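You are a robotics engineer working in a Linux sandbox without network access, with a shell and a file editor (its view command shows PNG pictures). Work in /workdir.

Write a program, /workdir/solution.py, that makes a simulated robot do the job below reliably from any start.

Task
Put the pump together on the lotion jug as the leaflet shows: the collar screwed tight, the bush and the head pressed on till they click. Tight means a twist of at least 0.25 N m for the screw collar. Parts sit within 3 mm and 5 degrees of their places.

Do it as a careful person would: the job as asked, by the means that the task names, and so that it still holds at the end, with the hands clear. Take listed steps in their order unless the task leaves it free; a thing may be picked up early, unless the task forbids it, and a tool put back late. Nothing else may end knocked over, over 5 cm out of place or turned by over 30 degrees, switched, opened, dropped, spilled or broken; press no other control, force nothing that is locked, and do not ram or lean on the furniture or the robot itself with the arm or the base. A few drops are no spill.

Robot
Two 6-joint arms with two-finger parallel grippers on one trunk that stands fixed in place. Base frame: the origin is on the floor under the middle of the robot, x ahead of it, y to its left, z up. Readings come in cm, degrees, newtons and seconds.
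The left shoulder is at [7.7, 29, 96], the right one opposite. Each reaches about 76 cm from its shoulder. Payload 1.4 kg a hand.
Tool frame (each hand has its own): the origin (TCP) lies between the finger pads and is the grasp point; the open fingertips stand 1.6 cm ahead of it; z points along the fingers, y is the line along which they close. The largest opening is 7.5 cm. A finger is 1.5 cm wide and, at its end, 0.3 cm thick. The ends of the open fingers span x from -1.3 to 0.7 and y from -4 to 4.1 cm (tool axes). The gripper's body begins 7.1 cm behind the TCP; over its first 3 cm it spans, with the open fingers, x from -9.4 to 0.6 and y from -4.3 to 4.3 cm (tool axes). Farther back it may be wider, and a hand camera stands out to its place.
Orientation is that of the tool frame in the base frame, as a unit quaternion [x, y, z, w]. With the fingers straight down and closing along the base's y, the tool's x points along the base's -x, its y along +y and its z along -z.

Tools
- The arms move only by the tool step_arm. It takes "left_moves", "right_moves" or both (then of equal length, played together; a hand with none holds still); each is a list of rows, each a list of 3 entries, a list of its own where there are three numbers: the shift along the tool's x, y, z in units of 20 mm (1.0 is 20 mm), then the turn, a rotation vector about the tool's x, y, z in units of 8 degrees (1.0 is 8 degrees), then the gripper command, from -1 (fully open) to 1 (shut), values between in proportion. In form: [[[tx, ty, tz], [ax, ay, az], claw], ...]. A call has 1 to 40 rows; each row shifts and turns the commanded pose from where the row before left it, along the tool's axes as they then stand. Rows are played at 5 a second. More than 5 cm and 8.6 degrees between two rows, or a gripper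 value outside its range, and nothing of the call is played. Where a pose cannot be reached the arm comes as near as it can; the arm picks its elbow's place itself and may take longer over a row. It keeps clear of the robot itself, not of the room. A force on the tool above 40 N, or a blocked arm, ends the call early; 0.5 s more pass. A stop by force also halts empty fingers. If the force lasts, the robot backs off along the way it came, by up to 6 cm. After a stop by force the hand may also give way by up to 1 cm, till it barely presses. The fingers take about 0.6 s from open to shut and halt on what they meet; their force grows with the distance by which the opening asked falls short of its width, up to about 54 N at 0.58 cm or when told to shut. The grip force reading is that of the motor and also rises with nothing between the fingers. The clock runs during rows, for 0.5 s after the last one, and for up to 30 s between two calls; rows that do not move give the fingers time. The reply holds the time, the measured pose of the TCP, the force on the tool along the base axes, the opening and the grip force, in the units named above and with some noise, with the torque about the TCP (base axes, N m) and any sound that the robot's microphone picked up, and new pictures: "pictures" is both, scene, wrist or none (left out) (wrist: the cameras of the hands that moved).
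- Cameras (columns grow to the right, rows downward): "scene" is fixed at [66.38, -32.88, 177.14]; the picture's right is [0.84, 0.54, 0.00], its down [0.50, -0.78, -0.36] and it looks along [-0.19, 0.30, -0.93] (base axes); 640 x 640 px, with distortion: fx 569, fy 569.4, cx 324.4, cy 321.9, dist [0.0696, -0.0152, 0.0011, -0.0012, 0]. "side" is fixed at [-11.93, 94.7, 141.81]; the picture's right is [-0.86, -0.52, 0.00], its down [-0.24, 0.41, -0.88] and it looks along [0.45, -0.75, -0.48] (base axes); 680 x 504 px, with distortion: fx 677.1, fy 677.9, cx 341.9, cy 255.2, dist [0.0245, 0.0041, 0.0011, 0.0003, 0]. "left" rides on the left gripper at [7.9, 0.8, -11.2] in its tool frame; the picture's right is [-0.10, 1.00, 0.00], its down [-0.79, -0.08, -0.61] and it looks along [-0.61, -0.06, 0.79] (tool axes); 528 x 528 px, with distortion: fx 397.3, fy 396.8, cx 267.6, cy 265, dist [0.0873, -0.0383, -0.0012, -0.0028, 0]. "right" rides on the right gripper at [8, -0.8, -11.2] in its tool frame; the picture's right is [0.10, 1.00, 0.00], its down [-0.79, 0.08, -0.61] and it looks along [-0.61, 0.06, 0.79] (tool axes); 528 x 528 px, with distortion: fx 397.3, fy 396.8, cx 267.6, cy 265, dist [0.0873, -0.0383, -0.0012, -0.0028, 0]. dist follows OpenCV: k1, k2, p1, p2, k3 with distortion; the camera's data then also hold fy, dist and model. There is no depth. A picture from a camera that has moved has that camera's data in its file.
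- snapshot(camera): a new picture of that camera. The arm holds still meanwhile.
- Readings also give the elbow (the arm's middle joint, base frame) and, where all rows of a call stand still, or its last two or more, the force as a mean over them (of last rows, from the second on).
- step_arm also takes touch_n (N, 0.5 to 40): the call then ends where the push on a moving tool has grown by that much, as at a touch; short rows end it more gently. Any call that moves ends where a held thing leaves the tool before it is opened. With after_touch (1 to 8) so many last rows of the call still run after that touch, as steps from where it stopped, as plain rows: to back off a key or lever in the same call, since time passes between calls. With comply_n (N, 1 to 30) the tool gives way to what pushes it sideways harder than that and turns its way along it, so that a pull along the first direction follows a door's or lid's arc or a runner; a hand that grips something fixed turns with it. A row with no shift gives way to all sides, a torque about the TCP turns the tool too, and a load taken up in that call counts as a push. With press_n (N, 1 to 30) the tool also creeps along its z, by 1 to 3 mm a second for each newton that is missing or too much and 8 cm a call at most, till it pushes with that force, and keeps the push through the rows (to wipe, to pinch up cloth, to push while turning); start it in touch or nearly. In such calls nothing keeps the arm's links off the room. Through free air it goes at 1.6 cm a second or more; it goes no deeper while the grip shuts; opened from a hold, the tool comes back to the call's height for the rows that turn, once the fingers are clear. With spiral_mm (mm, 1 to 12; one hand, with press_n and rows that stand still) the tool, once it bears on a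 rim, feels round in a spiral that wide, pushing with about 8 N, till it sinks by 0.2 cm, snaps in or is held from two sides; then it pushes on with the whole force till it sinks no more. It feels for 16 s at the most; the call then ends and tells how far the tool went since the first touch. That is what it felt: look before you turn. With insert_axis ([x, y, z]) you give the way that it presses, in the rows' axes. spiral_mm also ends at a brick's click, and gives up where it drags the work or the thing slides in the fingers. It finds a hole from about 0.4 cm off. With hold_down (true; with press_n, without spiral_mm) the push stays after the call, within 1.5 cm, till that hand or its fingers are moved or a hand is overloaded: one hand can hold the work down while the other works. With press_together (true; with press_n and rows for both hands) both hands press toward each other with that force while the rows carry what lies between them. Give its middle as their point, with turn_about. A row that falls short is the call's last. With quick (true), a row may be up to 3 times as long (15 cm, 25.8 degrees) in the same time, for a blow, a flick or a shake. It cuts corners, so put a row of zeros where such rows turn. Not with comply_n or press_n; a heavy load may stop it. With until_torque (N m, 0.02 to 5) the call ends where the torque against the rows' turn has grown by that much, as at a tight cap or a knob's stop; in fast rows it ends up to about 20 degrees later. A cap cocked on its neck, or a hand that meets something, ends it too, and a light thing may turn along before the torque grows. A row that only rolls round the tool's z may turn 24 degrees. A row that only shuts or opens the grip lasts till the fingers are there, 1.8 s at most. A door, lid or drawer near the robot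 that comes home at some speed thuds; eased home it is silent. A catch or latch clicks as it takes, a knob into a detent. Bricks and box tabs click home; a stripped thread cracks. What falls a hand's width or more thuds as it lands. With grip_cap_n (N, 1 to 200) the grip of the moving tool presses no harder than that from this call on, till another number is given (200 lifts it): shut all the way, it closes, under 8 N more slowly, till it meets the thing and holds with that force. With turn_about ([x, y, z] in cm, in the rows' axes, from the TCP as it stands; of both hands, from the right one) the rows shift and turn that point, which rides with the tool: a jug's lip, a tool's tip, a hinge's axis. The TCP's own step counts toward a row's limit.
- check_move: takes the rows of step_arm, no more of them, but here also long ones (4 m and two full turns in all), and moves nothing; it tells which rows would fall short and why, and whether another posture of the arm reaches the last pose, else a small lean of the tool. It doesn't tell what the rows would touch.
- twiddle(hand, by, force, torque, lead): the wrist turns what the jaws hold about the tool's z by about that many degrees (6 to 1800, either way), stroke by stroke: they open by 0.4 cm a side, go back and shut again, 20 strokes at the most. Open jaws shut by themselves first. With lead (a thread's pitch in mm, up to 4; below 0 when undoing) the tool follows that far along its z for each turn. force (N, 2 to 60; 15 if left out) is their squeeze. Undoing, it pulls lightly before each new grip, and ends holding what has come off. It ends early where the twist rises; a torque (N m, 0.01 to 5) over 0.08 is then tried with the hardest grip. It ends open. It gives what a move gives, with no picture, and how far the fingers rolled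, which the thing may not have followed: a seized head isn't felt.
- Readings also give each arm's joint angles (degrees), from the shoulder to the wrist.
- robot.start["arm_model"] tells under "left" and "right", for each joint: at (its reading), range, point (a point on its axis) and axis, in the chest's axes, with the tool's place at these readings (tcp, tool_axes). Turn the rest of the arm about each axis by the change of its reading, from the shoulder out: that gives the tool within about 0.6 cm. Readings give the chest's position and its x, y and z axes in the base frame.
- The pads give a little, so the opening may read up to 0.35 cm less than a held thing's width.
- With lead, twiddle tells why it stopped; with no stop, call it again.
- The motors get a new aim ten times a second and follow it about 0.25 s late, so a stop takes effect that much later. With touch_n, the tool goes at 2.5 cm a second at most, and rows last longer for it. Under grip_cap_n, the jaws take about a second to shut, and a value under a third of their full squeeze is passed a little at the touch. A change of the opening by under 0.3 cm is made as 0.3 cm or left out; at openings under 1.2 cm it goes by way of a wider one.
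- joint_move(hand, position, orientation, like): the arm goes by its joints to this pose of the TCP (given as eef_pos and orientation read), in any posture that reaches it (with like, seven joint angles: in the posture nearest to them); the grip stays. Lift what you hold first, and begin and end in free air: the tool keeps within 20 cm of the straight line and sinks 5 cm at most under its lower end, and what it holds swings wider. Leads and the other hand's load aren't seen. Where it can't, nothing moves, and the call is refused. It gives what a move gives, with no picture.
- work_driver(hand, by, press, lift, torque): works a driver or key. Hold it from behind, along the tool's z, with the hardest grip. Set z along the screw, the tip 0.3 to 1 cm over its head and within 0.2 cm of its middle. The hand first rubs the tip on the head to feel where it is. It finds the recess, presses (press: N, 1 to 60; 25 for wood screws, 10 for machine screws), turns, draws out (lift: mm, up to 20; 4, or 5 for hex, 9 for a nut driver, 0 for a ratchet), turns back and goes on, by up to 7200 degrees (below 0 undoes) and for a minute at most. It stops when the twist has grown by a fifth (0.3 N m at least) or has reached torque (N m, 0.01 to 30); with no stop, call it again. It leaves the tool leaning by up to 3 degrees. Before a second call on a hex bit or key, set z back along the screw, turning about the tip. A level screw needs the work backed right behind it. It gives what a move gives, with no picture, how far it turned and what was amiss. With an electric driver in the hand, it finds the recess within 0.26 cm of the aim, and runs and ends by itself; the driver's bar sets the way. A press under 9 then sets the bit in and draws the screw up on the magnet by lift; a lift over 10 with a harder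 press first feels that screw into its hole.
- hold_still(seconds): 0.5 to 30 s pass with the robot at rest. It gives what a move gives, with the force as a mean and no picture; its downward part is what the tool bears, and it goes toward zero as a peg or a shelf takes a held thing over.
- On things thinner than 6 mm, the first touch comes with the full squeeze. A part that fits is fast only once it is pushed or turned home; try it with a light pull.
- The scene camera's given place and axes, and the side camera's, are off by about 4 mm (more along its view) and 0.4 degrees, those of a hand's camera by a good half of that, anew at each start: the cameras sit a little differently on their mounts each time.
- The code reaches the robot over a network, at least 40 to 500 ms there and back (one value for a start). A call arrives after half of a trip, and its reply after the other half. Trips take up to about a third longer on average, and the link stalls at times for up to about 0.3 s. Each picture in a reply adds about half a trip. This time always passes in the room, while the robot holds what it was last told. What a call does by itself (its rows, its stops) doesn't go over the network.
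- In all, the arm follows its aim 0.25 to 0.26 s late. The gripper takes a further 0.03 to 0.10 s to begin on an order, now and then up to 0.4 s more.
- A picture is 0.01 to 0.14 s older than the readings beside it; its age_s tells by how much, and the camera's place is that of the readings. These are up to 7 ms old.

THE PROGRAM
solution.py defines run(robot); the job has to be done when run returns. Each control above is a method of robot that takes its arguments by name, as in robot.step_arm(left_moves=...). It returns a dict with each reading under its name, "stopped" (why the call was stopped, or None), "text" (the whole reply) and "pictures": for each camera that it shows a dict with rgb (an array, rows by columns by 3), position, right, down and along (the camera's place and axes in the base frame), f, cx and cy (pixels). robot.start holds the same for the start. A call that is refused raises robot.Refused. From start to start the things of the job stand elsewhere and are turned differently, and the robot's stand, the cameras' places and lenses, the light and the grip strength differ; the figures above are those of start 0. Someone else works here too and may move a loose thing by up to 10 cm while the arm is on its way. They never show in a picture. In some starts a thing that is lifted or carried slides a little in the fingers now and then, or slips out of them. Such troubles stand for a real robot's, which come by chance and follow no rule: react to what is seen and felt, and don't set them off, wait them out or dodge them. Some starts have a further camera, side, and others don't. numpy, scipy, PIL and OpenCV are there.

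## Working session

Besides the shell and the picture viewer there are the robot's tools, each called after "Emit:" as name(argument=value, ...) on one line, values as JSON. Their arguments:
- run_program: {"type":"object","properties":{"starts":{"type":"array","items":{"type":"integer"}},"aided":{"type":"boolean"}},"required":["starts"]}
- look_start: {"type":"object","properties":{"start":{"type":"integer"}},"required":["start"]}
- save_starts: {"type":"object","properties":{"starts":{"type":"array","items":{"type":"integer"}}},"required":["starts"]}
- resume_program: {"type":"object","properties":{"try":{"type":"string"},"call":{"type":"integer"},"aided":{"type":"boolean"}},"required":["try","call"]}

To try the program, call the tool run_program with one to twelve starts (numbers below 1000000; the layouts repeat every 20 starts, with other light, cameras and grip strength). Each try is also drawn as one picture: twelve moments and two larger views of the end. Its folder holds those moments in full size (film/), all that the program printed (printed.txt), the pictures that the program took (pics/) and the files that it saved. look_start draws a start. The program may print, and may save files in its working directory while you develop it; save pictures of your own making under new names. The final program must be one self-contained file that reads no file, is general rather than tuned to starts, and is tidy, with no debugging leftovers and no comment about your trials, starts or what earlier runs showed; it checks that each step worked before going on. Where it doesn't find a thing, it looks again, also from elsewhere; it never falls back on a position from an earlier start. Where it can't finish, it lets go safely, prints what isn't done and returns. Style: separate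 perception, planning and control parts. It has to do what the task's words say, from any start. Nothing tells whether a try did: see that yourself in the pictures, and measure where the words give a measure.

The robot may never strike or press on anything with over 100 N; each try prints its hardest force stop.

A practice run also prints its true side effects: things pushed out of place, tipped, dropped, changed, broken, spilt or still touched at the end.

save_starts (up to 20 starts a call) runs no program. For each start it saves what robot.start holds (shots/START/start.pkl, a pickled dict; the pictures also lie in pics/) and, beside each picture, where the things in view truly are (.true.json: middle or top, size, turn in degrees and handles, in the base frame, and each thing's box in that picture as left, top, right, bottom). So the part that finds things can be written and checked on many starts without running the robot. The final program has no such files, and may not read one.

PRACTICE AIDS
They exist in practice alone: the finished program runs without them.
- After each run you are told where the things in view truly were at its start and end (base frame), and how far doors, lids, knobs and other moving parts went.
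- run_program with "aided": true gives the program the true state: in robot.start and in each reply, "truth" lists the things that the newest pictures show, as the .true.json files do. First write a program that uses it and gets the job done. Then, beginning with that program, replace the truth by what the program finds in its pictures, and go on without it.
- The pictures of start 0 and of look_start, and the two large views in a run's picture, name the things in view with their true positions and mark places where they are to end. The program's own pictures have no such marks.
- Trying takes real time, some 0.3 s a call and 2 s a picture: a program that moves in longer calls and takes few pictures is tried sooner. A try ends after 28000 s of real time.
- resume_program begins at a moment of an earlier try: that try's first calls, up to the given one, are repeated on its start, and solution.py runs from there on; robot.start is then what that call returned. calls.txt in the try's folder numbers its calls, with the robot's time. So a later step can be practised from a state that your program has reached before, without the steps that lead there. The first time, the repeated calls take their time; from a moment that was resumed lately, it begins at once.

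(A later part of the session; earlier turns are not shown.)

Emit:
run_program(starts=[411,412,413,414,415,417,418,419,422,428,431,436])

```text
start 411: the program ran to its end; ended at 1305 s after 562 calls; force stops 0; side effects: none; picture: runs/049_start411/film.png
truly, at the start (base frame, cm): neck gasket middle [47.3, 19.1, 75.7], turned -85.0 degrees; pump barrel middle [64.9, 14.9, 76.4], turned -143.0 degrees; steel ball middle [53.7, 12.7, 74.7], turned 162.0 degrees; pump spring middle [37.5, 32.3, 75.2], turned -74.0 degrees; pump piston middle [43.7, 32.2, 78.3], turned 109.0 degrees; blue ball middle [62.8, -39.5, 75.4], turned 171.0 degrees; lock clip middle [66.5, -34.4, 75.3], turned -7.0 degrees; guide bush middle [41.8, -17.9, 75.3], turned -86.0 degrees; screw collar middle [38.5, -39.6, 75.7], turned -4.0 degrees; pump head middle [53.1, -37.2, 76.2], turned 19.0 degrees; lotion jug middle [52.5, -3.0, 80.9], turned -90.0 degrees; jug holder middle [52.5, -3.0, 75.5], turned -90.0 degrees; parts board middle [53.7, 26.6, 76.1], turned -85.0 degrees; parts board middle [52.5, -32.0, 75.0], turned -90.0 degrees
truly, at the end (base frame, cm): neck gasket middle [52.5, -3.0, 86.7], turned -26.0 degrees; pump barrel middle [52.5, -3.0, 82.1], turned 4.0 degrees; steel ball middle [52.5, -3.0, 81.2], turned -87.0 degrees; pump spring middle [52.4, -3.0, 83.4], turned 17.0 degrees; pump piston middle [52.5, -3.0, 89.1], turned 95.0 degrees; lock clip middle [53.2, -3.0, 90.2], turned -95.0 degrees; guide bush middle [52.5, -3.0, 88.3], turned -140.0 degrees; screw collar middle [52.5, -3.0, 86.3], turned 155.0 degrees; pump head middle [50.6, -2.9, 92.6], turned -93.0 degrees; parts board middle [52.5, -32.0, 75.0], turned -90.0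 degrees; parts board middle [53.7, 26.6, 76.1], turned -85.0 degrees
steel ball: the steel ball is not where it was
clip: the clip does not lie as it seemed to

start 412: the program ran to its end; ended at 1064 s after 525 calls; force stops 0; side effects: none; picture: runs/049_start412/film.png
truly, at the start (base frame, cm): neck gasket middle [41.2, 11.5, 75.7], turned -96.0 degrees; pump barrel middle [48.2, 20.6, 76.5], turned 64.0 degrees; steel ball middle [50.0, 14.4, 75.5], turned -95.0 degrees; pump spring middle [62.6, 2.4, 75.2], turned -108.0 degrees; pump piston middle [61.4, 28.0, 78.3], turned 124.0 degrees; blue ball middle [35.8, -43.7, 75.4], turned -63.0 degrees; lock clip middle [52.1, -33.4, 75.8], turned 80.0 degrees; guide bush middle [36.0, -26.5, 75.7], turned -35.0 degrees; screw collar middle [47.6, -24.6, 75.9], turned -170.0 degrees; pump head middle [45.3, -42.2, 76.2], turned 156.0 degrees; parts board middle [48.9, 17.8, 76.1], turned -96.0 degrees; lotion jug middle [47.5, -8.0, 80.9], turned -90.0 degrees; parts board middle [45.8, -36.5, 75.0], turned -93.0 degrees; jug holder middle [47.5, -8.0, 75.5], turned -90.0 degrees
truly, at the end (base frame, cm): neck gasket middle [47.5, -7.9, 86.7], turned -148.0 degrees; pump barrel middle [47.5, -7.9, 82.1], turned 52.0 degrees; steel ball middle [47.5, -7.9, 81.2], turned -24.0 degrees; pump spring middle [47.6, -7.9, 83.4], turned -4.0 degrees; pump piston middle [47.6, -7.9, 89.1], turned 86.0 degrees; blue ball middle [47.5, -8.0, 91.8], turned -4.0 degrees; lock clip middle [48.3, -8.0, 90.2], turned -93.0 degrees; guide bush middle [47.5, -7.9, 88.3], turned -9.0 degrees; screw collar middle [47.5, -8.0, 86.3], turned 19.0 degrees; pump head middle [45.7, -7.9, 92.6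], turned -92.0 degrees; parts board middle [45.8, -36.5, 75.0], turned -93.0 degrees; parts board middle [48.9, 17.9, 76.1], turned -96.0 degrees
spring: the spring does not lie as it seemed to
head: the head does not lie as it seemed to
head: the head does not lie as it seemed to

start 413: the program ran to its end; ended at 1087 s after 475 calls; force stops 0; side effects: none; picture: runs/049_start413/film.png
truly, at the start (base frame, cm): neck gasket middle [38.0, 32.1, 75.7], turned -108.0 degrees; pump barrel middle [51.3, 23.6, 76.5], turned 126.0 degrees; steel ball middle [46.8, 40.8, 75.5], turned -27.0 degrees; pump spring middle [53.1, 42.4, 77.0], turned -161.0 degrees; pump piston middle [44.4, 28.2, 78.3], turned -38.0 degrees; blue ball middle [53.7, -22.7, 75.4], turned 148.0 degrees; lock clip middle [35.7, -25.9, 75.8], turned -159.0 degrees; guide bush middle [45.3, -12.9, 75.7], turned -34.0 degrees; screw collar middle [54.6, -9.9, 75.8], turned 113.0 degrees; pump head middle [44.5, -20.6, 76.2], turned 59.0 degrees; parts board middle [46.8, 36.5, 76.1], turned -108.0 degrees; lotion jug middle [42.5, 7.0, 80.9], turned -90.0 degrees; jug holder middle [42.5, 7.0, 75.5], turned -90.0 degrees; parts board middle [47.4, -21.8, 75.0], turned -105.0 degrees
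truly, at the end (base frame, cm): neck gasket middle [42.5, 7.0, 86.7], turned 129.0 degrees; pump barrel middle [42.5, 7.0, 82.1], turned 38.0 degrees; steel ball middle [42.5, 7.0, 81.2], turned -77.0 degrees; pump spring middle [42.5, 7.0, 83.4], turned 144.0 degrees; pump piston middle [42.5, 7.1, 89.1], turned -76.0 degrees; blue ball middle [42.6, 7.1, 91.8], turned -168.0 degrees; lock clip middle [43.2, 7.0, 90.2], turned -95.0 degrees; guide bush middle [42.5, 7.0, 88.3], turned -20.0 degrees; screw collar middle [42.5, 7.0, 86.3], turned -97.0 degrees; pump head middle [40.7, 7.2, 92.6], turned -94.0 degrees; parts board middle [46.8, 36.5, 76.1], turned -108.0 degrees; parts board middle [47.4, -21.8, 75.0], turned -105.0 degrees
head: the head is not where it was

start 414: the program ran to its end; ended at 1178 s after 567 calls; force stops 0; side effects: none; picture: runs/049_start414/film.png
truly, at the start (base frame, cm): neck gasket middle [37.3, 23.1, 75.7], turned -89.0 degrees; pump barrel middle [54.9, 31.6, 76.4], turned 128.0 degrees; steel ball middle [51.9, 18.9, 75.5], turned 115.0 degrees; pump spring middle [33.7, 34.4, 77.0], turned 42.0 degrees; pump piston middle [29.1, 12.9, 77.5], turned -168.0 degrees; blue ball middle [37.9, -27.5, 75.4], turned 165.0 degrees; lock clip middle [25.7, -31.2, 75.0], turned -77.0 degrees; guide bush middle [32.7, -21.3, 75.7], turned 140.0 degrees; screw collar middle [51.8, -26.4, 75.9], turned 121.0 degrees; pump head middle [51.6, -35.5, 76.2], turned 35.0 degrees; lotion jug middle [42.5, -3.0, 80.9], turned -90.0 degrees; jug holder middle [42.5, -3.0, 75.5], turned -90.0 degrees; parts board middle [41.3, -30.8, 75.0], turned -99.0 degrees; parts board middle [44.2, 30.2, 76.1], turned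 -89.0 degrees
truly, at the end (base frame, cm): neck gasket middle [42.5, -2.9, 86.7], turned -30.0 degrees; pump barrel middle [42.5, -3.0, 82.1], turned 171.0 degrees; steel ball middle [42.5, -3.0, 81.2], turned -3.0 degrees; pump spring middle [42.4, -3.0, 83.4], turned -68.0 degrees; pump piston middle [42.5, -3.0, 89.1], turned 38.0 degrees; blue ball middle [42.5, -3.0, 91.8], turned -160.0 degrees; lock clip middle [43.2, -3.0, 90.2], turned -94.0 degrees; guide bush middle [42.5, -3.0, 88.3], turned 167.0 degrees; screw collar middle [42.5, -3.0, 86.3], turned -55.0 degrees; pump head middle [40.6, -2.9, 92.6], turned -93.0 degrees; parts board middle [41.3, -30.8, 75.0], turned -99.0 degrees; parts board middle [44.2, 30.2, 76.1], turned -89.0 degrees
piston: stopped in row 8 (left hand): the held thing left the tool; the commanded pose is now the measured one
piston: the left camera has lost its bearings
head: stopped in row 6 (right hand): the held thing left the tool; the commanded pose is now the measured one

start 415: the program ran to its end; ended at 1061 s after 506 calls; force stops 0; side effects: none; picture: runs/049_start415/film.png
truly, at the start (base frame, cm): neck gasket middle [41.7, 18.0, 75.7], turned -94.0 degrees; pump barrel middle [62.6, 29.5, 76.4], turned 122.0 degrees; steel ball middle [59.9, 20.0, 75.5], turned -21.0 degrees; pump spring middle [46.2, 7.2, 76.2], turned -152.0 degrees; pump piston middle [43.3, 28.2, 78.3], turned -73.0 degrees; blue ball middle [51.9, -40.3, 75.4], turned 175.0 degrees; lock clip middle [54.8, -44.7, 75.8], turned 4.0 degrees; guide bush middle [44.0, -23.2, 75.7], turned -1.0 degrees; screw collar middle [56.0, -25.3, 75.9], turned -94.0 degrees; pump head middle [61.5, -45.2, 76.2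], turned 18.0 degrees; lotion jug middle [47.5, -8.0, 80.9], turned -90.0 degrees; jug holder middle [47.5, -8.0, 75.5], turned -90.0 degrees; parts board middle [49.1, 24.6, 76.1], turned -94.0 degrees; parts board middle [53.5, -33.9, 75.0], turned -94.0 degrees
truly, at the end (base frame, cm): neck gasket middle [47.5, -7.9, 86.7], turned -154.0 degrees; pump barrel middle [47.5, -8.0, 82.1], turned 48.0 degrees; steel ball middle [47.5, -8.0, 81.2], turned -56.0 degrees; pump spring middle [47.5, -8.0, 83.4], turned -171.0 degrees; pump piston middle [47.5, -8.0, 89.1], turned -87.0 degrees; blue ball middle [47.5, -8.0, 91.8], turned -153.0 degrees; lock clip middle [48.2, -8.0, 90.2], turned -93.0 degrees; guide bush middle [47.5, -8.0, 88.3], turned 15.0 degrees; screw collar middle [47.5, -8.0, 86.3], turned 95.0 degrees; pump head middle [45.7, -7.9, 92.6], turned -93.0 degrees; parts board middle [53.5, -33.9, 75.0], turned -94.0 degrees; parts board middle [49.1, 24.6, 76.1], turned -94.0 degrees
head: a pose is out of reach

start 417: the program ran to its end; ended at 1004 s after 448 calls; force stops 0; side effects: none; picture: runs/049_start417/film.png
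truly, at the start (base frame, cm): neck gasket middle [33.1, 25.3, 75.7], turned -100.0 degrees; pump barrel middle [40.0, 33.8, 76.5], turned -18.0 degrees; steel ball middle [53.0, 17.4, 74.7], turned -32.0 degrees; pump spring middle [30.5, 34.4, 77.0], turned -170.0 degrees; pump piston middle [30.1, 39.7, 78.3], turned 9.0 degrees; blue ball middle [32.6, -35.0, 75.4], turned -111.0 degrees; lock clip middle [33.4, -30.9, 75.8], turned 114.0 degrees; guide bush middle [35.0, -12.0, 75.5], turned 31.0 degrees; screw collar middle [49.5, -19.8, 75.9], turned 18.0 degrees; pump head middle [53.7, -31.2, 76.2], turned -109.0 degrees; lotion jug middle [42.5, 2.0, 80.9], turned -90.0 degrees; jug holder middle [42.5, 2.0, 75.5], turned -90.0 degrees; parts board middle [41.2, 31.0, 76.1], turned -100.0 degrees; parts board middle [41.7, -25.9, 75.0], turned -84.0 degrees
truly, at the end (base frame, cm): neck gasket middle [42.5, 2.0, 86.7], turned 117.0 degrees; pump barrel middle [42.6, 2.0, 82.1], turned -30.0 degrees; steel ball middle [42.6, 2.0, 81.2], turned -76.0 degrees; pump spring middle [42.6, 2.0, 83.4], turned 67.0 degrees; pump piston middle [42.6, 2.0, 89.1], turned -109.0 degrees; blue ball middle [42.6, 2.1, 91.8], turned -60.0 degrees; lock clip middle [43.4, 2.0, 90.2], turned -94.0 degrees; guide bush middle [42.6, 2.0, 88.3], turned 41.0 degrees; screw collar middle [42.5, 2.0, 86.3], turned -141.0 degrees; pump head middle [40.8, 2.1, 92.6], turned -93.0 degrees; parts board middle [41.2, 31.0, 76.1], turned -100.0 degrees; parts board middle [41.7, -25.9, 75.0], turned -84.0 degrees
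clip: the clip does not lie as it seemed to

start 418: the program ran to its end; ended at 1271 s after 619 calls; force stops 0; side effects: none; picture: runs/049_start418/film.png
truly, at the start (base frame, cm): neck gasket middle [45.4, 5.2, 75.7], turned -93.0 degrees; pump barrel middle [50.9, 29.3, 75.8], turned -53.0 degrees; steel ball middle [62.4, 20.6, 75.5], turned 137.0 degrees; pump spring middle [54.1, 12.7, 77.0], turned 165.0 degrees; pump piston middle [42.4, 19.1, 78.3], turned -91.0 degrees; blue ball middle [52.1, -39.2, 75.4], turned -5.0 degrees; lock clip middle [64.4, -49.0, 75.6], turned 111.0 degrees; guide bush middle [41.9, -31.3, 75.7], turned 89.0 degrees; screw collar middle [49.6, -30.8, 75.9], turned 12.0 degrees; pump head middle [46.6, -42.3, 76.2], turned 153.0 degrees; parts board middle [50.3, -40.8, 75.0], turned -85.0 degrees
truly, at the end (base frame, cm): neck gasket middle [52.5, -13.0, 86.7], turned -158.0 degrees; pump barrel middle [52.5, -13.0, 82.1], turned 129.0 degrees; pump spring middle [52.6, -13.0, 83.4], turned 130.0 degrees; pump piston middle [52.6, -12.9, 89.1], turned -122.0 degrees; blue ball middle [52.6, -12.9, 91.8], turned 41.0 degrees; lock clip middle [53.3, -12.9, 90.2], turned -92.0 degrees; guide bush middle [52.5, -13.0, 88.3], turned -178.0 degrees; screw collar middle [52.5, -13.0, 86.3], turned -172.0 degrees; pump head middle [50.7, -12.9, 92.6], turned -92.0 degrees; parts board middle [50.3, -40.8, 75.0], turned -85.0 degrees
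barrel: the barrel met something on its way down
bush: the bush does not lie as it seemed to
bush: a pose is out of reach
bush: the bush met something on its way down

start 419: the program ran to its end; ended at 985 s after 487 calls; force stops 0; side effects: none; picture: runs/049_start419/film.png
truly, at the start (base frame, cm): neck gasket middle [44.4, 7.6, 75.7], turned -99.0 degrees; pump barrel middle [60.7, 5.0, 76.5], turned -43.0 degrees; steel ball middle [65.7, 24.8, 74.7], turned 11.0 degrees; pump spring middle [49.3, 12.7, 77.0], turned -65.0 degrees; pump piston middle [44.3, 19.8, 78.3], turned 106.0 degrees; blue ball middle [41.7, -49.2, 75.4], turned 26.0 degrees; lock clip middle [49.3, -46.1, 75.8], turned -100.0 degrees; guide bush middle [63.5, -28.7, 75.7], turned -14.0 degrees; screw collar middle [45.7, -31.4, 75.9], turned 84.0 degrees; pump head middle [60.1, -50.7, 76.2], turned -127.0 degrees; lotion jug middle [52.5, -13.0, 80.9], turned -90.0 degrees; jug holder middle [52.5, -13.0, 75.5], turned -90.0 degrees; parts board middle [51.8, -41.0, 75.0], turned -89.0 degrees
truly, at the end (base frame, cm): neck gasket middle [52.5, -12.9, 86.7], turned -161.0 degrees; pump barrel middle [52.5, -13.0, 82.1], turned -4.0 degrees; steel ball middle [52.5, -13.0, 81.2], turned -118.0 degrees; pump spring middle [52.6, -13.1, 83.4], turned -34.0 degrees; pump piston middle [52.6, -13.0, 89.1], turned 62.0 degrees; blue ball middle [52.6, -13.0, 91.8], turned 84.0 degrees; lock clip middle [53.3, -13.1, 90.2], turned -93.0 degrees; guide bush middle [52.5, -13.0, 88.3], turned 2.0 degrees; screw collar middle [52.5, -13.0, 86.3], turned -92.0 degrees; pump head middle [50.7, -12.9, 92.6], turned -93.0 degrees; parts board middle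 [51.8, -41.0, 75.0], turned -89.0 degrees
spring: the spring does not lie as it seemed to

start 422: the program ran to its end; ended at 1169 s after 531 calls; force stops 0; side effects: none; picture: runs/049_start422/film.png
truly, at the start (base frame, cm): neck gasket middle [28.4, 20.1, 75.7], turned -94.0 degrees; pump barrel middle [49.9, 37.2, 76.4], turned 31.0 degrees; steel ball middle [31.1, 30.6, 75.5], turned -147.0 degrees; pump spring middle [48.3, 28.7, 77.0], turned 16.0 degrees; pump piston middle [37.7, 27.1, 78.3], turned -4.0 degrees; blue ball middle [32.8, -26.8, 75.4], turned 0.0 degrees; lock clip middle [35.5, -32.3, 75.8], turned 159.0 degrees; guide bush middle [36.9, -11.2, 75.6], turned 178.0 degrees; screw collar middle [29.3, -18.8, 75.9], turned 73.0 degrees; pump head middle [44.2, -31.2, 76.2], turned 54.0 degrees; lotion jug middle [37.5, 2.0, 80.9], turned -90.0 degrees; parts board middle [35.9, 26.6, 76.1], turned -94.0 degrees; jug holder middle [37.5, 2.0, 75.5], turned -90.0 degrees; parts board middle [37.4, -26.0, 75.0], turned -97.0 degrees
truly, at the end (base frame, cm): neck gasket middle [37.5, 2.1, 86.7], turned -32.0 degrees; pump barrel middle [37.5, 2.1, 82.1], turned -9.0 degrees; steel ball middle [37.5, 2.1, 81.2], turned -100.0 degrees; pump spring middle [37.6, 2.1, 83.4], turned -32.0 degrees; pump piston middle [37.6, 2.1, 89.1], turned -51.0 degrees; blue ball middle [37.5, 2.1, 91.8], turned 36.0 degrees; lock clip middle [38.3, 2.0, 90.2], turned -93.0 degrees; guide bush middle [37.5, 2.1, 88.3], turned 165.0 degrees; screw collar middle [37.5, 2.0, 86.3], turned -63.0 degrees; pump head middle [35.7, 2.2, 92.6], turned -93.0 degrees; parts board middle [35.9, 26.6, 76.1], turned -94.0 degrees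; parts board middle [37.4, -26.0, 75.0], turned -97.0 degrees
barrel: the barrel does not lie as it seemed to
clip: the clip met something on its way down

start 428: the program ran to its end; ended at 1013 s after 481 calls; force stops 0; side effects: none; picture: runs/049_start428/film.png
truly, at the start (base frame, cm): neck gasket middle [44.9, 20.8, 75.7], turned -86.0 degrees; pump barrel middle [76.9, 30.3, 75.7], turned 159.0 degrees; steel ball middle [62.5, 22.9, 75.5], turned -8.0 degrees; pump spring middle [49.6, 28.0, 77.0], turned -166.0 degrees; pump piston middle [40.5, 35.2, 78.3], turned 40.0 degrees; blue ball middle [41.4, -39.3, 75.4], turned -84.0 degrees; lock clip middle [50.3, -30.3, 75.8], turned -150.0 degrees; guide bush middle [40.0, -34.5, 75.7], turned -76.0 degrees; screw collar middle [40.6, -26.2, 75.8], turned -41.0 degrees; pump head middle [68.5, -35.4, 75.3], turned 114.0 degrees; lotion jug middle [52.5, -3.0, 80.9], turned -90.0 degrees; jug holder middle [52.5, -3.0, 75.5], turned -90.0 degrees; parts board middle [51.5, 28.2, 76.1], turned -86.0 degrees
truly, at the end (base frame, cm): neck gasket middle [52.5, -3.0, 86.7], turned -35.0 degrees; pump barrel middle [52.5, -3.0, 82.1], turned 127.0 degrees; steel ball middle [52.5, -3.0, 81.2], turned -66.0 degrees; pump spring middle [52.6, -3.0, 83.4], turned 164.0 degrees; pump piston middle [52.5, -3.0, 89.1], turned 45.0 degrees; blue ball middle [52.4, -3.0, 91.8], turned -61.0 degrees; lock clip middle [53.3, -3.0, 90.2], turned -90.0 degrees; guide bush middle [52.5, -3.0, 88.3], turned -90.0 degrees; screw collar middle [52.5, -3.0, 86.3], turned -163.0 degrees; pump head middle [50.6, -2.9, 92.6], turned -92.0 degrees; parts board middle [52.2, -35.6, 75.0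], turned -104.0 degrees; parts board middle [51.5, 28.2, 76.1], turned -86.0 degrees

start 431: the program ran to its end; ended at 1001 s after 469 calls; force stops 0; side effects: none; picture: runs/049_start431/film.png
truly, at the start (base frame, cm): neck gasket middle [47.3, 19.1, 75.7], turned -85.0 degrees; pump barrel middle [64.9, 14.9, 76.4], turned -143.0 degrees; steel ball middle [53.7, 12.7, 74.7], turned 162.0 degrees; pump spring middle [37.5, 32.3, 75.2], turned -74.0 degrees; pump piston middle [43.7, 32.2, 78.3], turned 109.0 degrees; blue ball middle [62.8, -39.5, 75.4], turned 171.0 degrees; lock clip middle [66.5, -34.4, 75.3], turned -7.0 degrees; guide bush middle [41.8, -17.9, 75.3], turned -86.0 degrees; screw collar middle [38.5, -39.6, 75.7], turned -4.0 degrees; pump head middle [53.1, -37.2, 76.2], turned 19.0 degrees; lotion jug middle [52.5, -3.0, 80.9], turned -90.0 degrees; jug holder middle [52.5, -3.0, 75.5], turned -90.0 degrees; parts board middle [52.5, -32.0, 75.0], turned -90.0 degrees; parts board middle [53.7, 26.6, 76.1], turned -85.0 degrees
truly, at the end (base frame, cm): neck gasket middle [52.5, -3.0, 86.7], turned -38.0 degrees; pump barrel middle [52.5, -3.0, 82.1], turned 16.0 degrees; pump spring middle [52.5, -3.0, 83.4], turned -3.0 degrees; pump piston middle [52.5, -3.0, 89.1], turned 90.0 degrees; blue ball middle [52.5, -3.0, 91.8], turned -149.0 degrees; lock clip middle [88.7, -26.4, 75.0], turned -179.0 degrees; guide bush middle [52.5, -3.0, 88.3], turned -146.0 degrees; screw collar middle [52.5, -3.0, 86.3], turned 156.0 degrees; pump head middle [53.1, -37.2, 76.2], turned 19.0 degrees; parts board middle [52.5, -32.0, 75.0], turned -90.0 degrees; parts board middle [53.7, 26.6, 76.1], turned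 -85.0 degrees
clip: stopped in row 6 (right hand): the held thing left the tool; the commanded pose is now the measured one
clip: there is no way to take the clip as it seems to lie
clip: there is no way to take the clip as it seems to lie
clip: there is no way to take the clip as it seems to lie
clip: there is no way to take the clip as it seems to lie
clip: there is no way to take the clip as it seems to lie
clip: there is no way to take the clip as it seems to lie
clip: there is no way to take the clip as it seems to lie
clip: there is no way to take the clip as it seems to lie
clip: there is no way to take the clip as it seems to lie
clip: there is no way to take the clip as it seems to lie
clip: there is no way to take the clip as it seems to lie
clip: there is no way to take the clip as it seems to lie
clip: there is no way to take the clip as it seems to lie
clip: there is no way to take the clip as it seems to lie

start 436: the program ran to its end; ended at 1015 s after 464 calls; force stops 0; side effects: none; picture: runs/049_start436/film.png
truly, at the start (base frame, cm): neck gasket middle [35.3, 17.3, 75.7], turned -94.0 degrees; pump barrel middle [53.9, 15.9, 76.4], turned 122.0 degrees; steel ball middle [48.4, 33.9, 75.5], turned 108.0 degrees; pump spring middle [35.8, 31.6, 77.0], turned -80.0 degrees; pump piston middle [61.3, 34.0, 75.1], turned 85.0 degrees; blue ball middle [32.4, -38.4, 75.4], turned -112.0 degrees; lock clip middle [35.9, -27.5, 75.8], turned -15.0 degrees; guide bush middle [45.2, -20.7, 75.7], turned 122.0 degrees; screw collar middle [29.4, -31.3, 75.9], turned -173.0 degrees; pump head middle [58.3, -33.7, 75.4], turned -177.0 degrees; lotion jug middle [42.5, -3.0, 80.9], turned -90.0 degrees; jug holder middle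 [42.5, -3.0, 75.5], turned -90.0 degrees; parts board middle [42.8, 23.8, 76.1], turned -94.0 degrees; parts board middle [42.5, -32.0, 75.0], turned -90.0 degrees
truly, at the end (base frame, cm): neck gasket middle [42.6, -3.0, 86.7], turned -50.0 degrees; pump barrel middle [42.6, -3.0, 82.1], turned 123.0 degrees; steel ball middle [42.6, -3.0, 81.2], turned -5.0 degrees; pump spring middle [42.6, -3.0, 83.4], turned -132.0 degrees; pump piston middle [42.6, -3.0, 89.1], turned 81.0 degrees; blue ball middle [42.6, -2.9, 91.8], turned -51.0 degrees; lock clip middle [43.3, -3.0, 90.2], turned -93.0 degrees; guide bush middle [42.6, -3.0, 88.3], turned 149.0 degrees; screw collar middle [42.5, -3.0, 86.3], turned -64.0 degrees; pump head middle [40.8, -2.9, 92.6], turned -93.0 degrees; parts board middle [42.5, -32.0, 75.0], turned -90.0 degrees; parts board middle [42.8, 23.8, 76.1], turned -94.0 degrees
collar: the collar does not lie as it seemed to
```

```bash
cd /workdir && sed -n '/CHECKPOINT blue ball/,$p' runs/049_start431/log.txt | cut -c1-220 | head -40; echo; grep -n -B12 -A8 'STOPPED.*left the tool' runs/049_start414/log.txt | cut -c1-200
```

```text
[397] CHECKPOINT blue ball 397 real 751 cpu 90
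[397] clip OnTable r 8.3 15/40>-35/42 h0.0 w3.6
[397] CHECKPOINT before take clip 397 real 768 cpu 97
[401]   look right right board 0.89/1/177, leaflet 0.28/0/62, leaflet 0.64/1/61, clip 0.74/8/269
[403]   look right right board 0.84/2/153, leaflet 0.57/2/43, leaflet 0.66/1/41, clip 0.74/4/306
[405]   look right right board 0.72/2/141, leaflet 0.44/0/27, leaflet 0.63/1/27, clip 0.74/4/282
[406] grasp error [-0.12  0.07  0.18 -0.18  0.53  0.31]
[407] opening 3.40 3.56
[409]   look right right board 0.90/7/117, leaflet 0.61/0/56, clip 0.79/1/319
[409] clip OnTable r 4.5 ->-30/40 h0.3 w3.5
[409] CHECKPOINT before set_down clip 409 real 784 cpu 100
[410] STOPPED stopped in row 6 (right hand): the held thing left the tool; the commanded pose is now the measured one
[410] SETBACK clip stopped in row 6 (right hand): the held thing left the tool; the commanded pose is now the measured one
[414] CHECKPOINT before search clip 414 real 789 cpu 100
[416]   look right right board 0.95/1/235, leaflet 0.66/5/68
[420]   look right leaflet? 0.45/3/129, leaflet? 0.45/1/130
[420]   found clip [ 89.91 -26.27  74.96] tilt 0 support 0.84
[420] clip NONE
[420] SETBACK clip there is no way to take the clip as it seems to lie
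[422] CHECKPOINT before search clip 422 real 802 cpu 104
[423]   look right leaflet? 0.46/4/129, leaflet? 0.44/1/129
[423]   found clip [ 89.76 -26.1   74.96] tilt 0 support 0.89
[423] clip NONE
[423] SETBACK clip there is no way to take the clip as it seems to lie
[425] CHECKPOINT before search clip 425 real 810 cpu 107
[426]   look right leaflet? 0.46/4/129, leaflet? 0.45/1/129
[426]   found clip [ 89.71 -26.04  74.96] tilt 0 support 0.89
[426] clip NONE
[426] SETBACK clip there is no way to take the clip as it seems to lie
[428] CHECKPOINT before search clip 428 real 818 cpu 111
[429]   look right leaflet 0.48/4/129, leaflet 0.47/1/130
[429]   found clip [ 89.58 -26.25  74.96] tilt 0 support 0.88
[429] clip NONE
[429] SETBACK clip there is no way to take the clip as it seems to lie
[431] CHECKPOINT before search clip 431 real 824 cpu 114
[432]   look right leaflet 0.49/2/130, leaflet 0.49/1/130
[432]   found clip [ 89.56 -26.24  74.96] tilt 0 support 0.86
[432] clip NONE
[432] SETBACK clip there is no way to take the clip as it seems to lie
[434] CHECKPOINT before search clip 434 real 831 cpu 117

132-[165] rests spring height -0.00 miss [ 0. -0.  0.] turn 0.00
133-[165] CHECKPOINT spring 165 real 357 cpu 54
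134-[165] piston OnJug l 0.5 -10/20>-40/20 h0.2 w1.8
135-[165] CHECKPOINT before take piston 165 real 358 cpu 55
136-[169]   look left holder 0.68/7/258, left board 0.74/2/320, right board 0.77/0/34, leaflet? 1.00/0/34, jug? 0.47/0/23, piston 0.60/3/320
137-[171]   look left holder 0.64/3/177, left board 0.66/1/320, piston 0.75/5/320
138-[173]   look left holder 0.59/1/139, left board 0.64/1/320, piston 0.76/2/320
139-[174] grasp error [ 0.09 -0.17 -0.11 -0.16 -0.36 -0.26]
140-[175] opening 1.68 1.80
141-[177]   look left holder 0.67/1/183, left board 0.75/1/320, leaflet? 1.00/0/19, jug? 0.10/0/8, piston 0.78/0/302
142-[177] piston OnJug l 0.1 ->-39/20 h0.2 w1.8
143-[177] CHECKPOINT before put_on piston 177 real 370 cpu 56
144:[178] STOPPED stopped in row 8 (left hand): the held thing left the tool; the commanded pose is now the measured one
145-[178] SOUND thud
146-[178] SETBACK piston stopped in row 8 (left hand): the held thing left the tool; the commanded pose is now the measured one
147-[182] CHECKPOINT before search piston 182 real 374 cpu 56
148-[184]   look left holder 0.59/1/320, left board 0.77/9/140, right board 0.70/9/196, leaflet 0.86/3/44, jug? 0.34/1/34, bush 0.82/5/174
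149-[188]   look left holder 0.68/1/251, left board 0.75/3/122, jug? 0.75/1/16
150-[188]   found piston [24.99 10.54 75.11] tilt 94 support 0.71
151-[188] piston OnJug l 4.2 -4/24>70/70 h0.2 w1.8
152-[188] CHECKPOINT before take piston 188 real 388 cpu 60
--
366-[512]   look right right board 0.83/8/92, head 0.73/0/269
367-[516]   look right holder 0.78/13/58, right board 0.88/16/172, head 0.89/0/268
368-[516] head OnJug r 0.3 39/20>13/20 h0.0 w3.8
369-[516] CHECKPOINT before take head 516 real 910 cpu 114
370-[519]   look right holder 0.79/1/241, right board 0.98/1/172, leaflet 1.00/2/39, jug? 0.80/0/11, head 0.88/6/279
371-[521]   look right holder 0.84/1/146, right board 0.94/1/108, leaflet? 1.00/0/12, head 0.82/2/281
372-[523]   look right holder 0.76/1/83, right board 0.94/1/82, head 0.79/3/281
373-[523] grasp error [ 0.01 -0.01 -0.   -0.2  -0.3   0.16]
374-[524] opening 3.65 3.76
375-[526]   look right holder 0.77/1/135, right board 0.99/1/89, leaflet? 0.99/0/21, head 0.82/1/266
376-[526] head OnJug r 0.1 ->12/20 h0.0 w3.8
377-[526] CHECKPOINT before put_on head 526 real 918 cpu 114
378:[527] STOPPED stopped in row 6 (right hand): the held thing left the tool; the commanded pose is now the measured one
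379-[527] SETBACK head stopped in row 6 (right hand): the held thing left the tool; the commanded pose is now the measured one
380-[531] CHECKPOINT before search head 531 real 920 cpu 115
381-[533]   look right holder 0.64/1/261, right board 0.95/11/278, leaflet? 0.62/0/29, jug 0.55/2/255, jug 0.61/2/251, collar 0.60/1/36
382-[533]   found head [ 39.98 -22.31  76.21] tilt 0 support 0.90
383-[533] head OnJug r 1.1 73/20>43/20 h0.0 w3.8
384-[533] CHECKPOINT before take head 533 real 925 cpu 117
385-[536]   look right holder 0.78/3/155, right board 0.96/4/157, leaflet? 1.00/2/16, jug? 0.89/2/17, head 0.85/4/284
386-[538]   look right holder 0.70/1/116, right board 0.98/3/108, leaflet? 0.60/1/11, head 0.80/2/284
```

```bash
cd /workdir && grep -E '^\[(40[6-9]|41[0-4])\]' runs/049_start431/replies.txt | cut -c1-700; python dev/show.py 049_start431 -n 4 -k 0.6 405 409 416 420; cat src/b_parts.py | sed -n 1,161p
```

```text
[406] step_arm {'right_moves': 3, 'pictures': 'none'} time: 874.0 | left_eef_pos: [26.39, 45.66, 100.44] | left_orientation: [-0.117, 0.989, 0.047, 0.081] | left_force: [1.6, 0.6, 1.2] | left_mean force: [0.99, 0.53, 0.01] | left_ft_torque: [0.03, -0.01, 0.04] | left_grip_width: 2.79 | left_grasp_force: 0.0 | left_joint angles: [-33.8, -4.1, 0.0, 102.2, 71.1, 90.6, -20.3] | left_elbow: [6.08, 30.1, 122.3] | right_eef_pos: [66.63, -34.78, 74.75] | right_orientation: [-0.113, 0.941, 0.055, 0.314] | right_force: [5.4, 0.1, 0.8] | right_mean force: [6.12, -1.08, 0.84] | right_ft_torque: [0.02, 0.03, 0.05] | right_grip_width: 5.08 | right_grasp_force: 0.1 | right_joint angles: [-7.2, 69.9, 0.0, 5
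[407] step_arm {'right_moves': 6, 'pictures': 'none', 'grip_cap_n': 30.0} time: 876.6 | left_eef_pos: [26.39, 45.66, 100.44] | left_orientation: [-0.117, 0.989, 0.047, 0.081] | left_force: [1.3, 0.9, 0.0] | left_mean force: [0.91, 0.53, 0.15] | left_ft_torque: [0.06, -0.03, 0.02] | left_grip_width: 2.79 | left_grasp_force: 0.0 | left_joint angles: [-33.7, -4.1, 0.0, 102.3, 71.1, 90.6, -20.4] | left_elbow: [6.08, 30.1, 122.3] | right_eef_pos: [66.51, -34.78, 74.74] | right_orientation: [-0.112, 0.942, 0.055, 0.311] | right_force: [-3.1, 0.1, -1.3] | right_mean force: [-0.62, 0.1, -0.23] | right_ft_torque: [0.03, -0.07, 0.05] | right_grip_width: 3.4 | right_grasp_force: 27.0 | right_joint angl
[408] step_arm {'right_moves': 9, 'pictures': 'none'} time: 879.0 | left_eef_pos: [26.35, 45.74, 100.46] | left_orientation: [-0.118, 0.989, 0.046, 0.082] | left_force: [0.1, -0.4, 0.5] | left_mean force: [0.7, 0.44, -0.16] | left_ft_torque: [0.05, -0.02, -0.01] | left_grip_width: 2.79 | left_grasp_force: 0.0 | left_joint angles: [-34.0, -4.1, 0.0, 102.3, 71.1, 90.4, -20.5] | left_elbow: [6.08, 30.1, 122.3] | right_eef_pos: [66.22, -34.65, 77.39] | right_orientation: [-0.112, 0.944, 0.056, 0.305] | right_force: [0.6, 0.5, -1.4] | right_mean force: [0.65, -0.07, -2.14] | right_ft_torque: [0.03, -0.07, 0.06] | right_grip_width: 3.4 | right_grasp_force: 27.5 | right_joint angles: [-7.1, 67.1, 0
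[410] step_arm {'right_moves': 27, 'pictures': 'none'} time: 883.8 | left_eef_pos: [26.35, 45.72, 100.45] | left_orientation: [-0.117, 0.989, 0.045, 0.083] | left_force: [0.8, -0.1, -0.7] | left_ft_torque: [0.06, 0.0, 0.03] | left_grip_width: 2.79 | left_grasp_force: 0.1 | left_joint angles: [-34.0, -4.1, 0.0, 102.3, 71.1, 90.3, -20.6] | left_elbow: [6.08, 30.1, 122.3] | right_eef_pos: [65.02, -33.37, 87.13] | right_orientation: [-0.09, 0.941, 0.043, 0.323] | right_force: [-0.9, -0.9, -1.9] | right_ft_torque: [-0.04, -0.02, 0.03] | right_grip_width: 0.0 | right_grasp_force: 43.2 | right_joint angles: [-5.5, 53.4, 0.0, 56.9, 33.1, 78.7, -12.7] | right_elbow: [29.11, -32.2, 111.71] | right joi
[411] step_arm {'left_moves': 3, 'pictures': 'none'} time: 885.1 | left_eef_pos: [26.29, 45.8, 100.45] | left_orientation: [-0.119, 0.988, 0.047, 0.082] | left_force: [-1.0, -0.6, -0.4] | left_mean force: [-0.6, -0.59, -1.17] | left_ft_torque: [0.01, 0.01, -0.03] | left_grip_width: 2.79 | left_grasp_force: 0.0 | left_joint angles: [-34.2, -4.1, 0.0, 102.2, 71.0, 90.4, -20.5] | left_elbow: [6.08, 30.1, 122.3] | right_eef_pos: [65.01, -33.38, 87.08] | right_orientation: [-0.09, 0.941, 0.043, 0.323] | right_force: [-0.3, 0.1, 0.0] | right_mean force: [-0.2, -0.35, -0.34] | right_ft_torque: [-0.01, -0.01, -0.02] | right_grip_width: 0.0 | right_grasp_force: 43.0 | right_joint angles: [-5.5, 53.5,
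[412] step_arm {'right_moves': 3, 'pictures': 'none'} time: 886.5 | left_eef_pos: [26.3, 45.81, 100.46] | left_orientation: [-0.119, 0.988, 0.047, 0.082] | left_force: [-0.8, -0.4, -1.5] | left_mean force: [-0.67, -0.75, -0.65] | left_ft_torque: [-0.02, -0.01, 0.0] | left_grip_width: 2.79 | left_grasp_force: 0.0 | left_joint angles: [-34.2, -4.1, 0.0, 102.2, 71.0, 90.4, -20.5] | left_elbow: [6.08, 30.1, 122.3] | right_eef_pos: [65.01, -33.36, 87.06] | right_orientation: [-0.09, 0.941, 0.043, 0.323] | right_force: [1.6, -1.2, 0.1] | right_mean force: [0.94, -0.32, 0.09] | right_ft_torque: [-0.01, 0.02, -0.03] | right_grip_width: 0.0 | right_grasp_force: 43.1 | right_joint angles: [-5.5, 53.4,
[413] step_arm {'right_moves': 3, 'pictures': 'none'} time: 888.0 | left_eef_pos: [26.3, 45.81, 100.47] | left_orientation: [-0.119, 0.988, 0.047, 0.082] | left_force: [0.6, -0.1, -0.6] | left_mean force: [-0.27, -0.28, -0.98] | left_ft_torque: [-0.03, 0.02, -0.01] | left_grip_width: 2.79 | left_grasp_force: 0.0 | left_joint angles: [-34.2, -4.1, 0.0, 102.2, 71.0, 90.5, -20.5] | left_elbow: [6.08, 30.1, 122.3] | right_eef_pos: [65.01, -33.37, 87.06] | right_orientation: [-0.091, 0.941, 0.043, 0.323] | right_force: [0.5, -0.6, -0.3] | right_mean force: [1.11, -0.1, -0.09] | right_ft_torque: [0.05, 0.01, -0.01] | right_grip_width: 1.2 | right_grasp_force: 0.0 | right_joint angles: [-5.5, 53.5,
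[414] step_arm {'right_moves': 14, 'pictures': 'none'} time: 891.4 | left_eef_pos: [26.31, 45.82, 100.48] | left_orientation: [-0.119, 0.988, 0.048, 0.083] | left_force: [0.2, -0.8, -1.1] | left_mean force: [-0.09, -0.4, -0.36] | left_ft_torque: [-0.01, 0.02, 0.01] | left_grip_width: 2.79 | left_grasp_force: 0.0 | left_joint angles: [-34.2, -4.1, 0.0, 102.2, 71.0, 90.5, -20.5] | left_elbow: [6.08, 30.1, 122.3] | right_eef_pos: [61.76, -34.03, 90.55] | right_orientation: [-0.091, 0.941, 0.045, 0.324] | right_force: [2.4, -0.2, -0.1] | right_mean force: [4.01, 0.32, -0.25] | right_ft_torque: [-0.04, -0.03, -0.04] | right_grip_width: 1.2 | right_grasp_force: 0.1 | right_joint angles: [-6.7, 43.
# ======================================================================================
# Geometry: the pump's parts, the things around them, and the hand
# ======================================================================================

TABLE = 74.0
BOARD_THICKNESS = 0.8
NECK_HEIGHT = 12.6


def tube(inner, outer, height, x=0.0, y=0.0):
    return Lathe([(inner, 0), (outer, 0), (outer, height), (inner, height)], frame([x, y, 0]))


def rounded_square(half, corner, z):
    t = np.linspace(0, np.pi / 2, 7)
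    arc = half - corner + corner * np.column_stack([np.cos(t), np.sin(t)])
    return [(sx * x, sy * y, z) for x, y in arc for sx in (1, -1) for sy in (1, -1)]


def board(*fixtures):
    return Shape([box((-12.75, 12.75), (-12.75, 12.75), (-BOARD_THICKNESS, 0)), *fixtures], 0.2, 1.0)


BOARDS = ("left board", "right board")
RAILS = (-7.0, -7.0, 0.8)       # the spot on the left board where two rails hold the gasket up for the fingers
FURNITURE = {
    "holder": Shape([box((-7.48, 7.48), (-7.48, 7.48), (0, 3))], 0.2, 1.0),
    "left board": board(tube(0.53, 1.05, 3.4, 6, -6), tube(1.4, 1.88, 0.47, 6, 5), tube(0, 0.79, 1.1, -4, 8),
                        tube(0.39, 0.7, 0.6, -8, 1), box((-9.2, -4.8), (-8.56, -8.04), (0, 0.8)),
                        box((-9.2, -4.8), (-5.96, -5.44), (0, 0.8))),
    "right board": board(tube(0, 0.84, 1.1, 7, -5.5), tube(0.32, 0.64, 0.6, -8, -0.5)),
    "leaflet": Shape([Hull([(x, y, z) for x, z in ((-9.65, 0), (9.65, 0), (3.8, 26.5)) for y in (-21, 21)])], 0.4, 3.0),
    "jug": Shape([Lathe([(1.73, -2.5), (2.13, -2.5), (2.13, -2.29), (2.6, -2.29), (2.6, -1.93), (2.13, -1.93),
                         (2.13, 0), (1.73, 0)]),
                  Hull(rounded_square(5.18, 2.25, -11.5) + rounded_square(5.18, 2.25, -4.0)
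                       + rounded_square(5.06, 2.25, -3.1) + rounded_square(2.8, 2.7, -2.4))], 0.12, 0.6),
}


# Ranges of tint: the logarithms of red over green, of blue over green, and of brightness.
PAINTS = {
    "red": ((0.3, 1.3), (-0.28, 0.05), (-1.6, 0.3)),
    "orange": ((0.2, 1.0), (-1.5, -0.3), (-1.8, 0.4)),
    "blue": ((-0.9, -0.08), (0.22, 1.1), (-2.2, 0.2)),
    "teal": ((-1.3, -0.3), (-0.16, 0.12), (-2.0, 0.2)),
    "white": ((-0.03, 0.08), (-0.09, 0.04), (-0.5, 1.0)),
    "grey": ((-0.035, 0.06), (-0.06, 0.04), (-1.1, 0.25)),
    "steel": ((-0.045, 0.1), (-0.12, 0.03), (-1.2, 0.8)),
    "black": ((-0.05, 0.08), (-0.07, 0.05), (-3.0, -0.65)),
}
TABLE_COLOUR, BOARD_COLOUR = np.array([0.86, 1.0, 0.91]), np.array([0.61, 0.68, 0.73])
UPRIGHT, UPSIDE_DOWN, LYING = (0, 0, -1), (0, 0, 1), (1, 0, 0)
FLIP = spin(np.pi, (1, 0, 0))


@dataclass(frozen=True)
class Part:
    """A part in its own frame: z is up once it is fitted, and x is its front, if it has one."""
    shape: Shape
    paint: str
    rests: tuple                # the directions that can point down while it lies loose
    onto: str                   # the thing that centres it
    seat: float                 # height of its origin above the jug's rim, once fitted
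    meets: float                # height above its seat at which it meets what is fitted already
    let_go: tuple               # heights above its seat at which the fingers may let go, the best first
    grips: tuple                # (height, width) where the pads may take it, the best first
    safe: float = None          # height above its seat from which it can only slide home, where it has to be lowered
    form: str = "round"         # "round", "ball", or "keyed" where its front has to face the label
    reversible: bool = False    # either end may be up
    squeeze: float = 30.0       # N
    waits: float = 0.0          # height above its seat at which it rests until it is pressed or screwed home
    wall: float = 0.0           # where it is to be taken by its wall: how far that is from its axis
    play: float = 0.09          # how far off the axis it may come down
    aim: float = -0.03          # how far outward it is aimed: an arm that meets something gives way outward
    pressed_at: float = None    # where it is to be pressed home: the opening between the fingertips that press
    flange: tuple = ()          # (height, radius down to which the fingertips may reach, thickness)
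    sunk: bool = False          # it is out of sight once fitted
    end_on: float = 1.5         # the cost of fitting it with the holding hand's camera right above it
    sway: float = 180.0         # how far round from its front or back the fingers are safe to come, in degrees


PARTS = {
    "gasket": Part(
        Shape([Lathe([(1.69, -0.15), (2.2, -0.15), (2.2, 0.15), (1.69, 0.15)])], 0.08, 0.2),
        paint="red", rests=(UPRIGHT,), reversible=True,
        onto="jug", seat=0.15, meets=0.0, let_go=(0.4, 0.55, 0.7), play=0.13,
        grips=((0.0, 0.6),), squeeze=12.0, wall=1.9),
    "barrel": Part(
        Shape([Lathe([(0, -6.06), (0.43, -6.06), (0.545, -5.945), (0.545, -2.09), (1.595, -1.145), (1.595, 4.785),
                      (2.225, 4.785), (2.225, 5.035), (1.595, 5.035), (1.595, 6.06), (1.44, 6.06), (1.337, 5.955),
                      (1.337, -0.9), (0, -2.0)])]),
        paint="white", rests=((1, 0, -0.1), UPRIGHT, UPSIDE_DOWN),
        onto="jug", seat=-4.45, meets=6.05, safe=5.6, let_go=(2.8, 3.4, 4.0, 4.6), play=0.12, aim=-0.13,
        grips=((3.2, 3.2), (2.0, 3.2), (0.5, 3.2), (-4.0, 1.08)), flange=(4.9, 1.77, 0.3)),
    "steel ball": Part(
        Shape([sphere(0.7)], 0.06, 0.15),
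        paint="steel", rests=(UPRIGHT,), form="ball",
        onto="barrel", seat=-5.4, meets=7.0, let_go=(7.9, 8.2), play=0.2, sunk=True,
        grips=((0.0, 1.4),), squeeze=12.0, end_on=4.0),
    "spring": Part(
        Shape([Coil(1.18, 4.32, 0.16, 8.93, 0.75)]),
        paint="steel", rests=(UPRIGHT, LYING), reversible=True,
        onto="barrel", seat=-3.2, meets=7.05, safe=6.3, let_go=(4.8, 5.3, 5.8), play=0.11, sunk=True,
        grips=((1.2, 2.5),), squeeze=12.0, end_on=4.0),
    "piston": Part(
        Shape([Lathe([(0, -3.505), (1.11, -3.505), (1.29, -3.325), (1.29, -2.38), (1.18, -2.27), (0.89, -2.27),
                      (0.89, 3.505), (0.62, 3.505), (0.62, 1.5), (0, 1.5)])]),
        paint="grey", rests=(UPRIGHT, (1, 0, 0.07), UPSIDE_DOWN),
        onto="barrel", seat=2.5, meets=2.6, safe=1.8, let_go=(0.2, 0.7),
        grips=((1.6, 1.8), (0.4, 1.8))),
    "bush": Part(
        Shape([Lathe([(0.948, -0.905), (1.213, -0.905), (1.288, -0.83), (1.288, -0.078), (1.587, -0.078),
                      (1.587, 0.805), (1.487, 0.905), (0.948, 0.905)])], 0.08, 0.2),
        paint="teal", rests=(UPRIGHT, UPSIDE_DOWN, (1, 0, -0.39), LYING),
        onto="piston", seat=1.67, meets=5.3, safe=4.3, let_go=(0.7, 1.2, 2.0), waits=0.17, pressed_at=2.15,
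        grips=((0.42, 3.2),)),
    "collar": Part(
        Shape([Lathe([(2.3, -1.13), (2.7, -1.13), (2.7, 1.005), (2.575, 1.13), (1.665, 1.13), (1.665, 0.86),
                      (2.3, 0.86)])]),
        paint="black", rests=(UPRIGHT, UPSIDE_DOWN, LYING),
        onto="barrel", seat=-0.25, meets=2.0, safe=1.5, let_go=(1.0,), play=0.11, waits=0.95,
        grips=((0.1, 5.4),)),
    "blue ball": Part(
        Shape([sphere(0.6)], 0.06, 0.15),
        paint="blue", rests=(UPRIGHT,), form="ball",
        onto="piston", seat=5.2, meets=0.8, let_go=(1.4, 1.55, 1.7), play=0.13,
        grips=((0.0, 1.2),), squeeze=12.0),
    "clip": Part(
        Shape([Lathe([(0.965, -0.96), (1.276, -0.96), (1.276, 0.96), (0.965, 0.96)], slot=0.814),
               box((-2.36, -1.1), (-0.137, 0.137), (-0.92, 0.92))], 0.08, 0.2),
        paint="orange", rests=(UPRIGHT, (-0.49, 0.87, 0), (-0.49, -0.87, 0), (1, 0, 0)), form="keyed",
        onto="piston", seat=3.55, meets=3.45, safe=2.5, let_go=(0.15, 0.6), aim=0.03,
        grips=((0.2, 2.56),), sway=30.0),
    "head": Part(
        Shape([Lathe([(0.93, -1.4), (1.285, -1.4), (1.285, 0.285), (1.885, 0.285), (1.885, 1.175), (1.79, 1.26),
                      (1.6, 1.346), (1.32, 1.43), (0.94, 1.505), (0.47, 1.558), (0, 1.575), (0, 0.1), (0.93, 0.1)]),
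               rod(0.437, (1.5, 0, 0.81), (4.66, 0, 0.685)), rod(0.437, (4.553, 0, 0.747), (5.205, 0, -0.29))]),
        paint="black", rests=(UPRIGHT, (0.07, 0, 1), (0.23, 0.91, -0.35), (0.23, -0.91, -0.35)), form="keyed",
        onto="piston", seat=6.07, meets=1.35, safe=1.15, let_go=(0.0,), waits=0.6, pressed_at=0.0,
        grips=((0.75, 3.76), (-0.65, 2.56)), end_on=4.0),
}
PISTON_FOOT = (0, 0, -2.9)      # the point about which the piston can lean, until the bush is on
SHAPES = {**FURNITURE, **{name: part.shape for name, part in PARTS.items()}}
PAINTED = {"leaflet": "white", **{name: part.paint for name, part in PARTS.items()}}


def finger(side, length):
    """One finger in the tool's frame, with its pad in the plane y = 0."""
    tip = [*product((0.67, -0.41), (0, 0.27), [length]), (-1.55, 0.01, 0.3)]
    middle = [(0.67, 0.03, -1), (0.57, 0.77, -1), (-2.5, 0.03, -1), (-1.9, 0.6, -1)]
    root = [(0.67, 0.33, -6.1), (0.7, 2.32, -5.1), (0.7, 2.32, -6.1), (-6.8, 0.33, -6.1), (-4.5, 2.2, -6.1)]
    return Shape([Hull(np.array(points) * [1, side, 1]) for points in (tip + middle, middle + root)], 0.1, 0.35)


SIDES = (1, -1)
WIDEST, FINGERTIP = 7.5, 1.6
FINGERS = [finger(side, FINGERTIP - 0.14) for side in SIDES]      # as they show: the very tips are rounded off
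PALM = Shape([box((-9.5, 0.75), (-5.6, 5.6), (-10.0, -6.6)), box((-9.5, -3.5), (-5.6, 5.6), (-6.7, -4.8)),
              rod(3.6, (-4.4, 0, -10), (-4.4, 0, -23))], 1.0, 1.5)
CAMERA_BODY = Shape([box((-1.6, 1.6), (-1.6, 1.6), (-3.4, -0.1))], 1.0, 1.0)
LIMB = Shape([rod(4.2, (0, 0, -2), (0, 0, 28))], 2.0, 3.0)
```

View /workdir/pics/v.png

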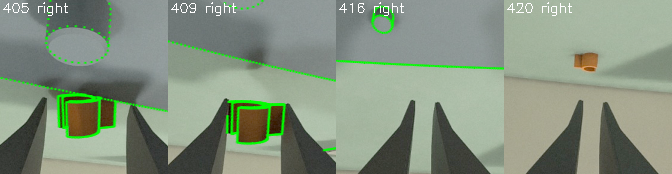

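```bash
cd /workdir && for f in runs/0[34]*/log.txt; do grep -H -A14 'SETBACK.*left the tool' $f | grep -E 'left the tool|found' | cut -c1-110 | sed 's/stopped in//;s/: the held.*//;s/runs.//;s/.log.txt//' | head -4; done; grep -n 'lost' src/*.py
```

```text
030_start233:[140] SETBACK piston  row 6 (left hand)
030_start233-[146]   found piston [44.44 28.58 78.3 ] tilt 0 support 0.80
031_start240:[428] SETBACK clip  row 5 (right hand)
031_start240-[434]   found clip [ 38.7  -23.04  75.78] tilt 0 support 0.93
034_start265:[65] SETBACK barrel  row 6 (left hand)
034_start265-[71]   found barrel [58.02 44.31 75.7 ] tilt 85 support 0.83
034_start272:[147] SETBACK spring  row 7 (left hand)
034_start272-[153]   found spring [65.29 -0.81 75.23] tilt 87 support 0.55
034_start272-[165]   found spring [65.23 -0.7  75.23] tilt 94 support 0.54
042_start307:[431] SETBACK clip  row 5 (right hand)
042_start307-[437]   found clip [ 38.44 -41.81  75.78] tilt 0 support 0.87
042_start311:[481] SETBACK blue ball  row 20 (right hand)
045_start340:[55] SETBACK barrel  row 7 (left hand)
045_start340-[61]   found barrel [54.28 12.93 76.52] tilt 84 support 0.70
045_start342:[136] SETBACK piston  row 13 (left hand)
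045_start342-[146]   found piston [33.88 16.85 75.91] tilt 94 support 0.67
049_start414:[178] SETBACK piston  row 8 (left hand)
049_start414-[188]   found piston [24.99 10.54 75.11] tilt 94 support 0.71
049_start414:[527] SETBACK head  row 6 (right hand)
049_start414-[533]   found head [ 39.98 -22.31  76.21] tilt 0 support 0.90
049_start431:[410] SETBACK clip  row 6 (right hand)
049_start431-[420]   found clip [ 89.91 -26.27  74.96] tilt 0 support 0.84
049_start431-[423]   found clip [ 89.76 -26.1   74.96] tilt 0 support 0.89
049_start431-[426]   found clip [ 89.71 -26.04  74.96] tilt 0 support 0.89
src/f_scene.py:48:        self.registered, self.lost, self.mishaps = set(), {}, []
src/f_scene.py:76:        self.lost[name] = self.pose(name)
src/f_scene.py:80:        return self.pose(name) if self.knows(name) else self.lost.get(name)
src/s_looking.py:21:            raise Setback(f"the {hand} camera has lost its bearings")
src/s_looking.py:78:    if name in scene.lost:
src/s_looking.py:79:        yield np.r_[scene.lost[name][:2, 3], TABLE + 1]
```

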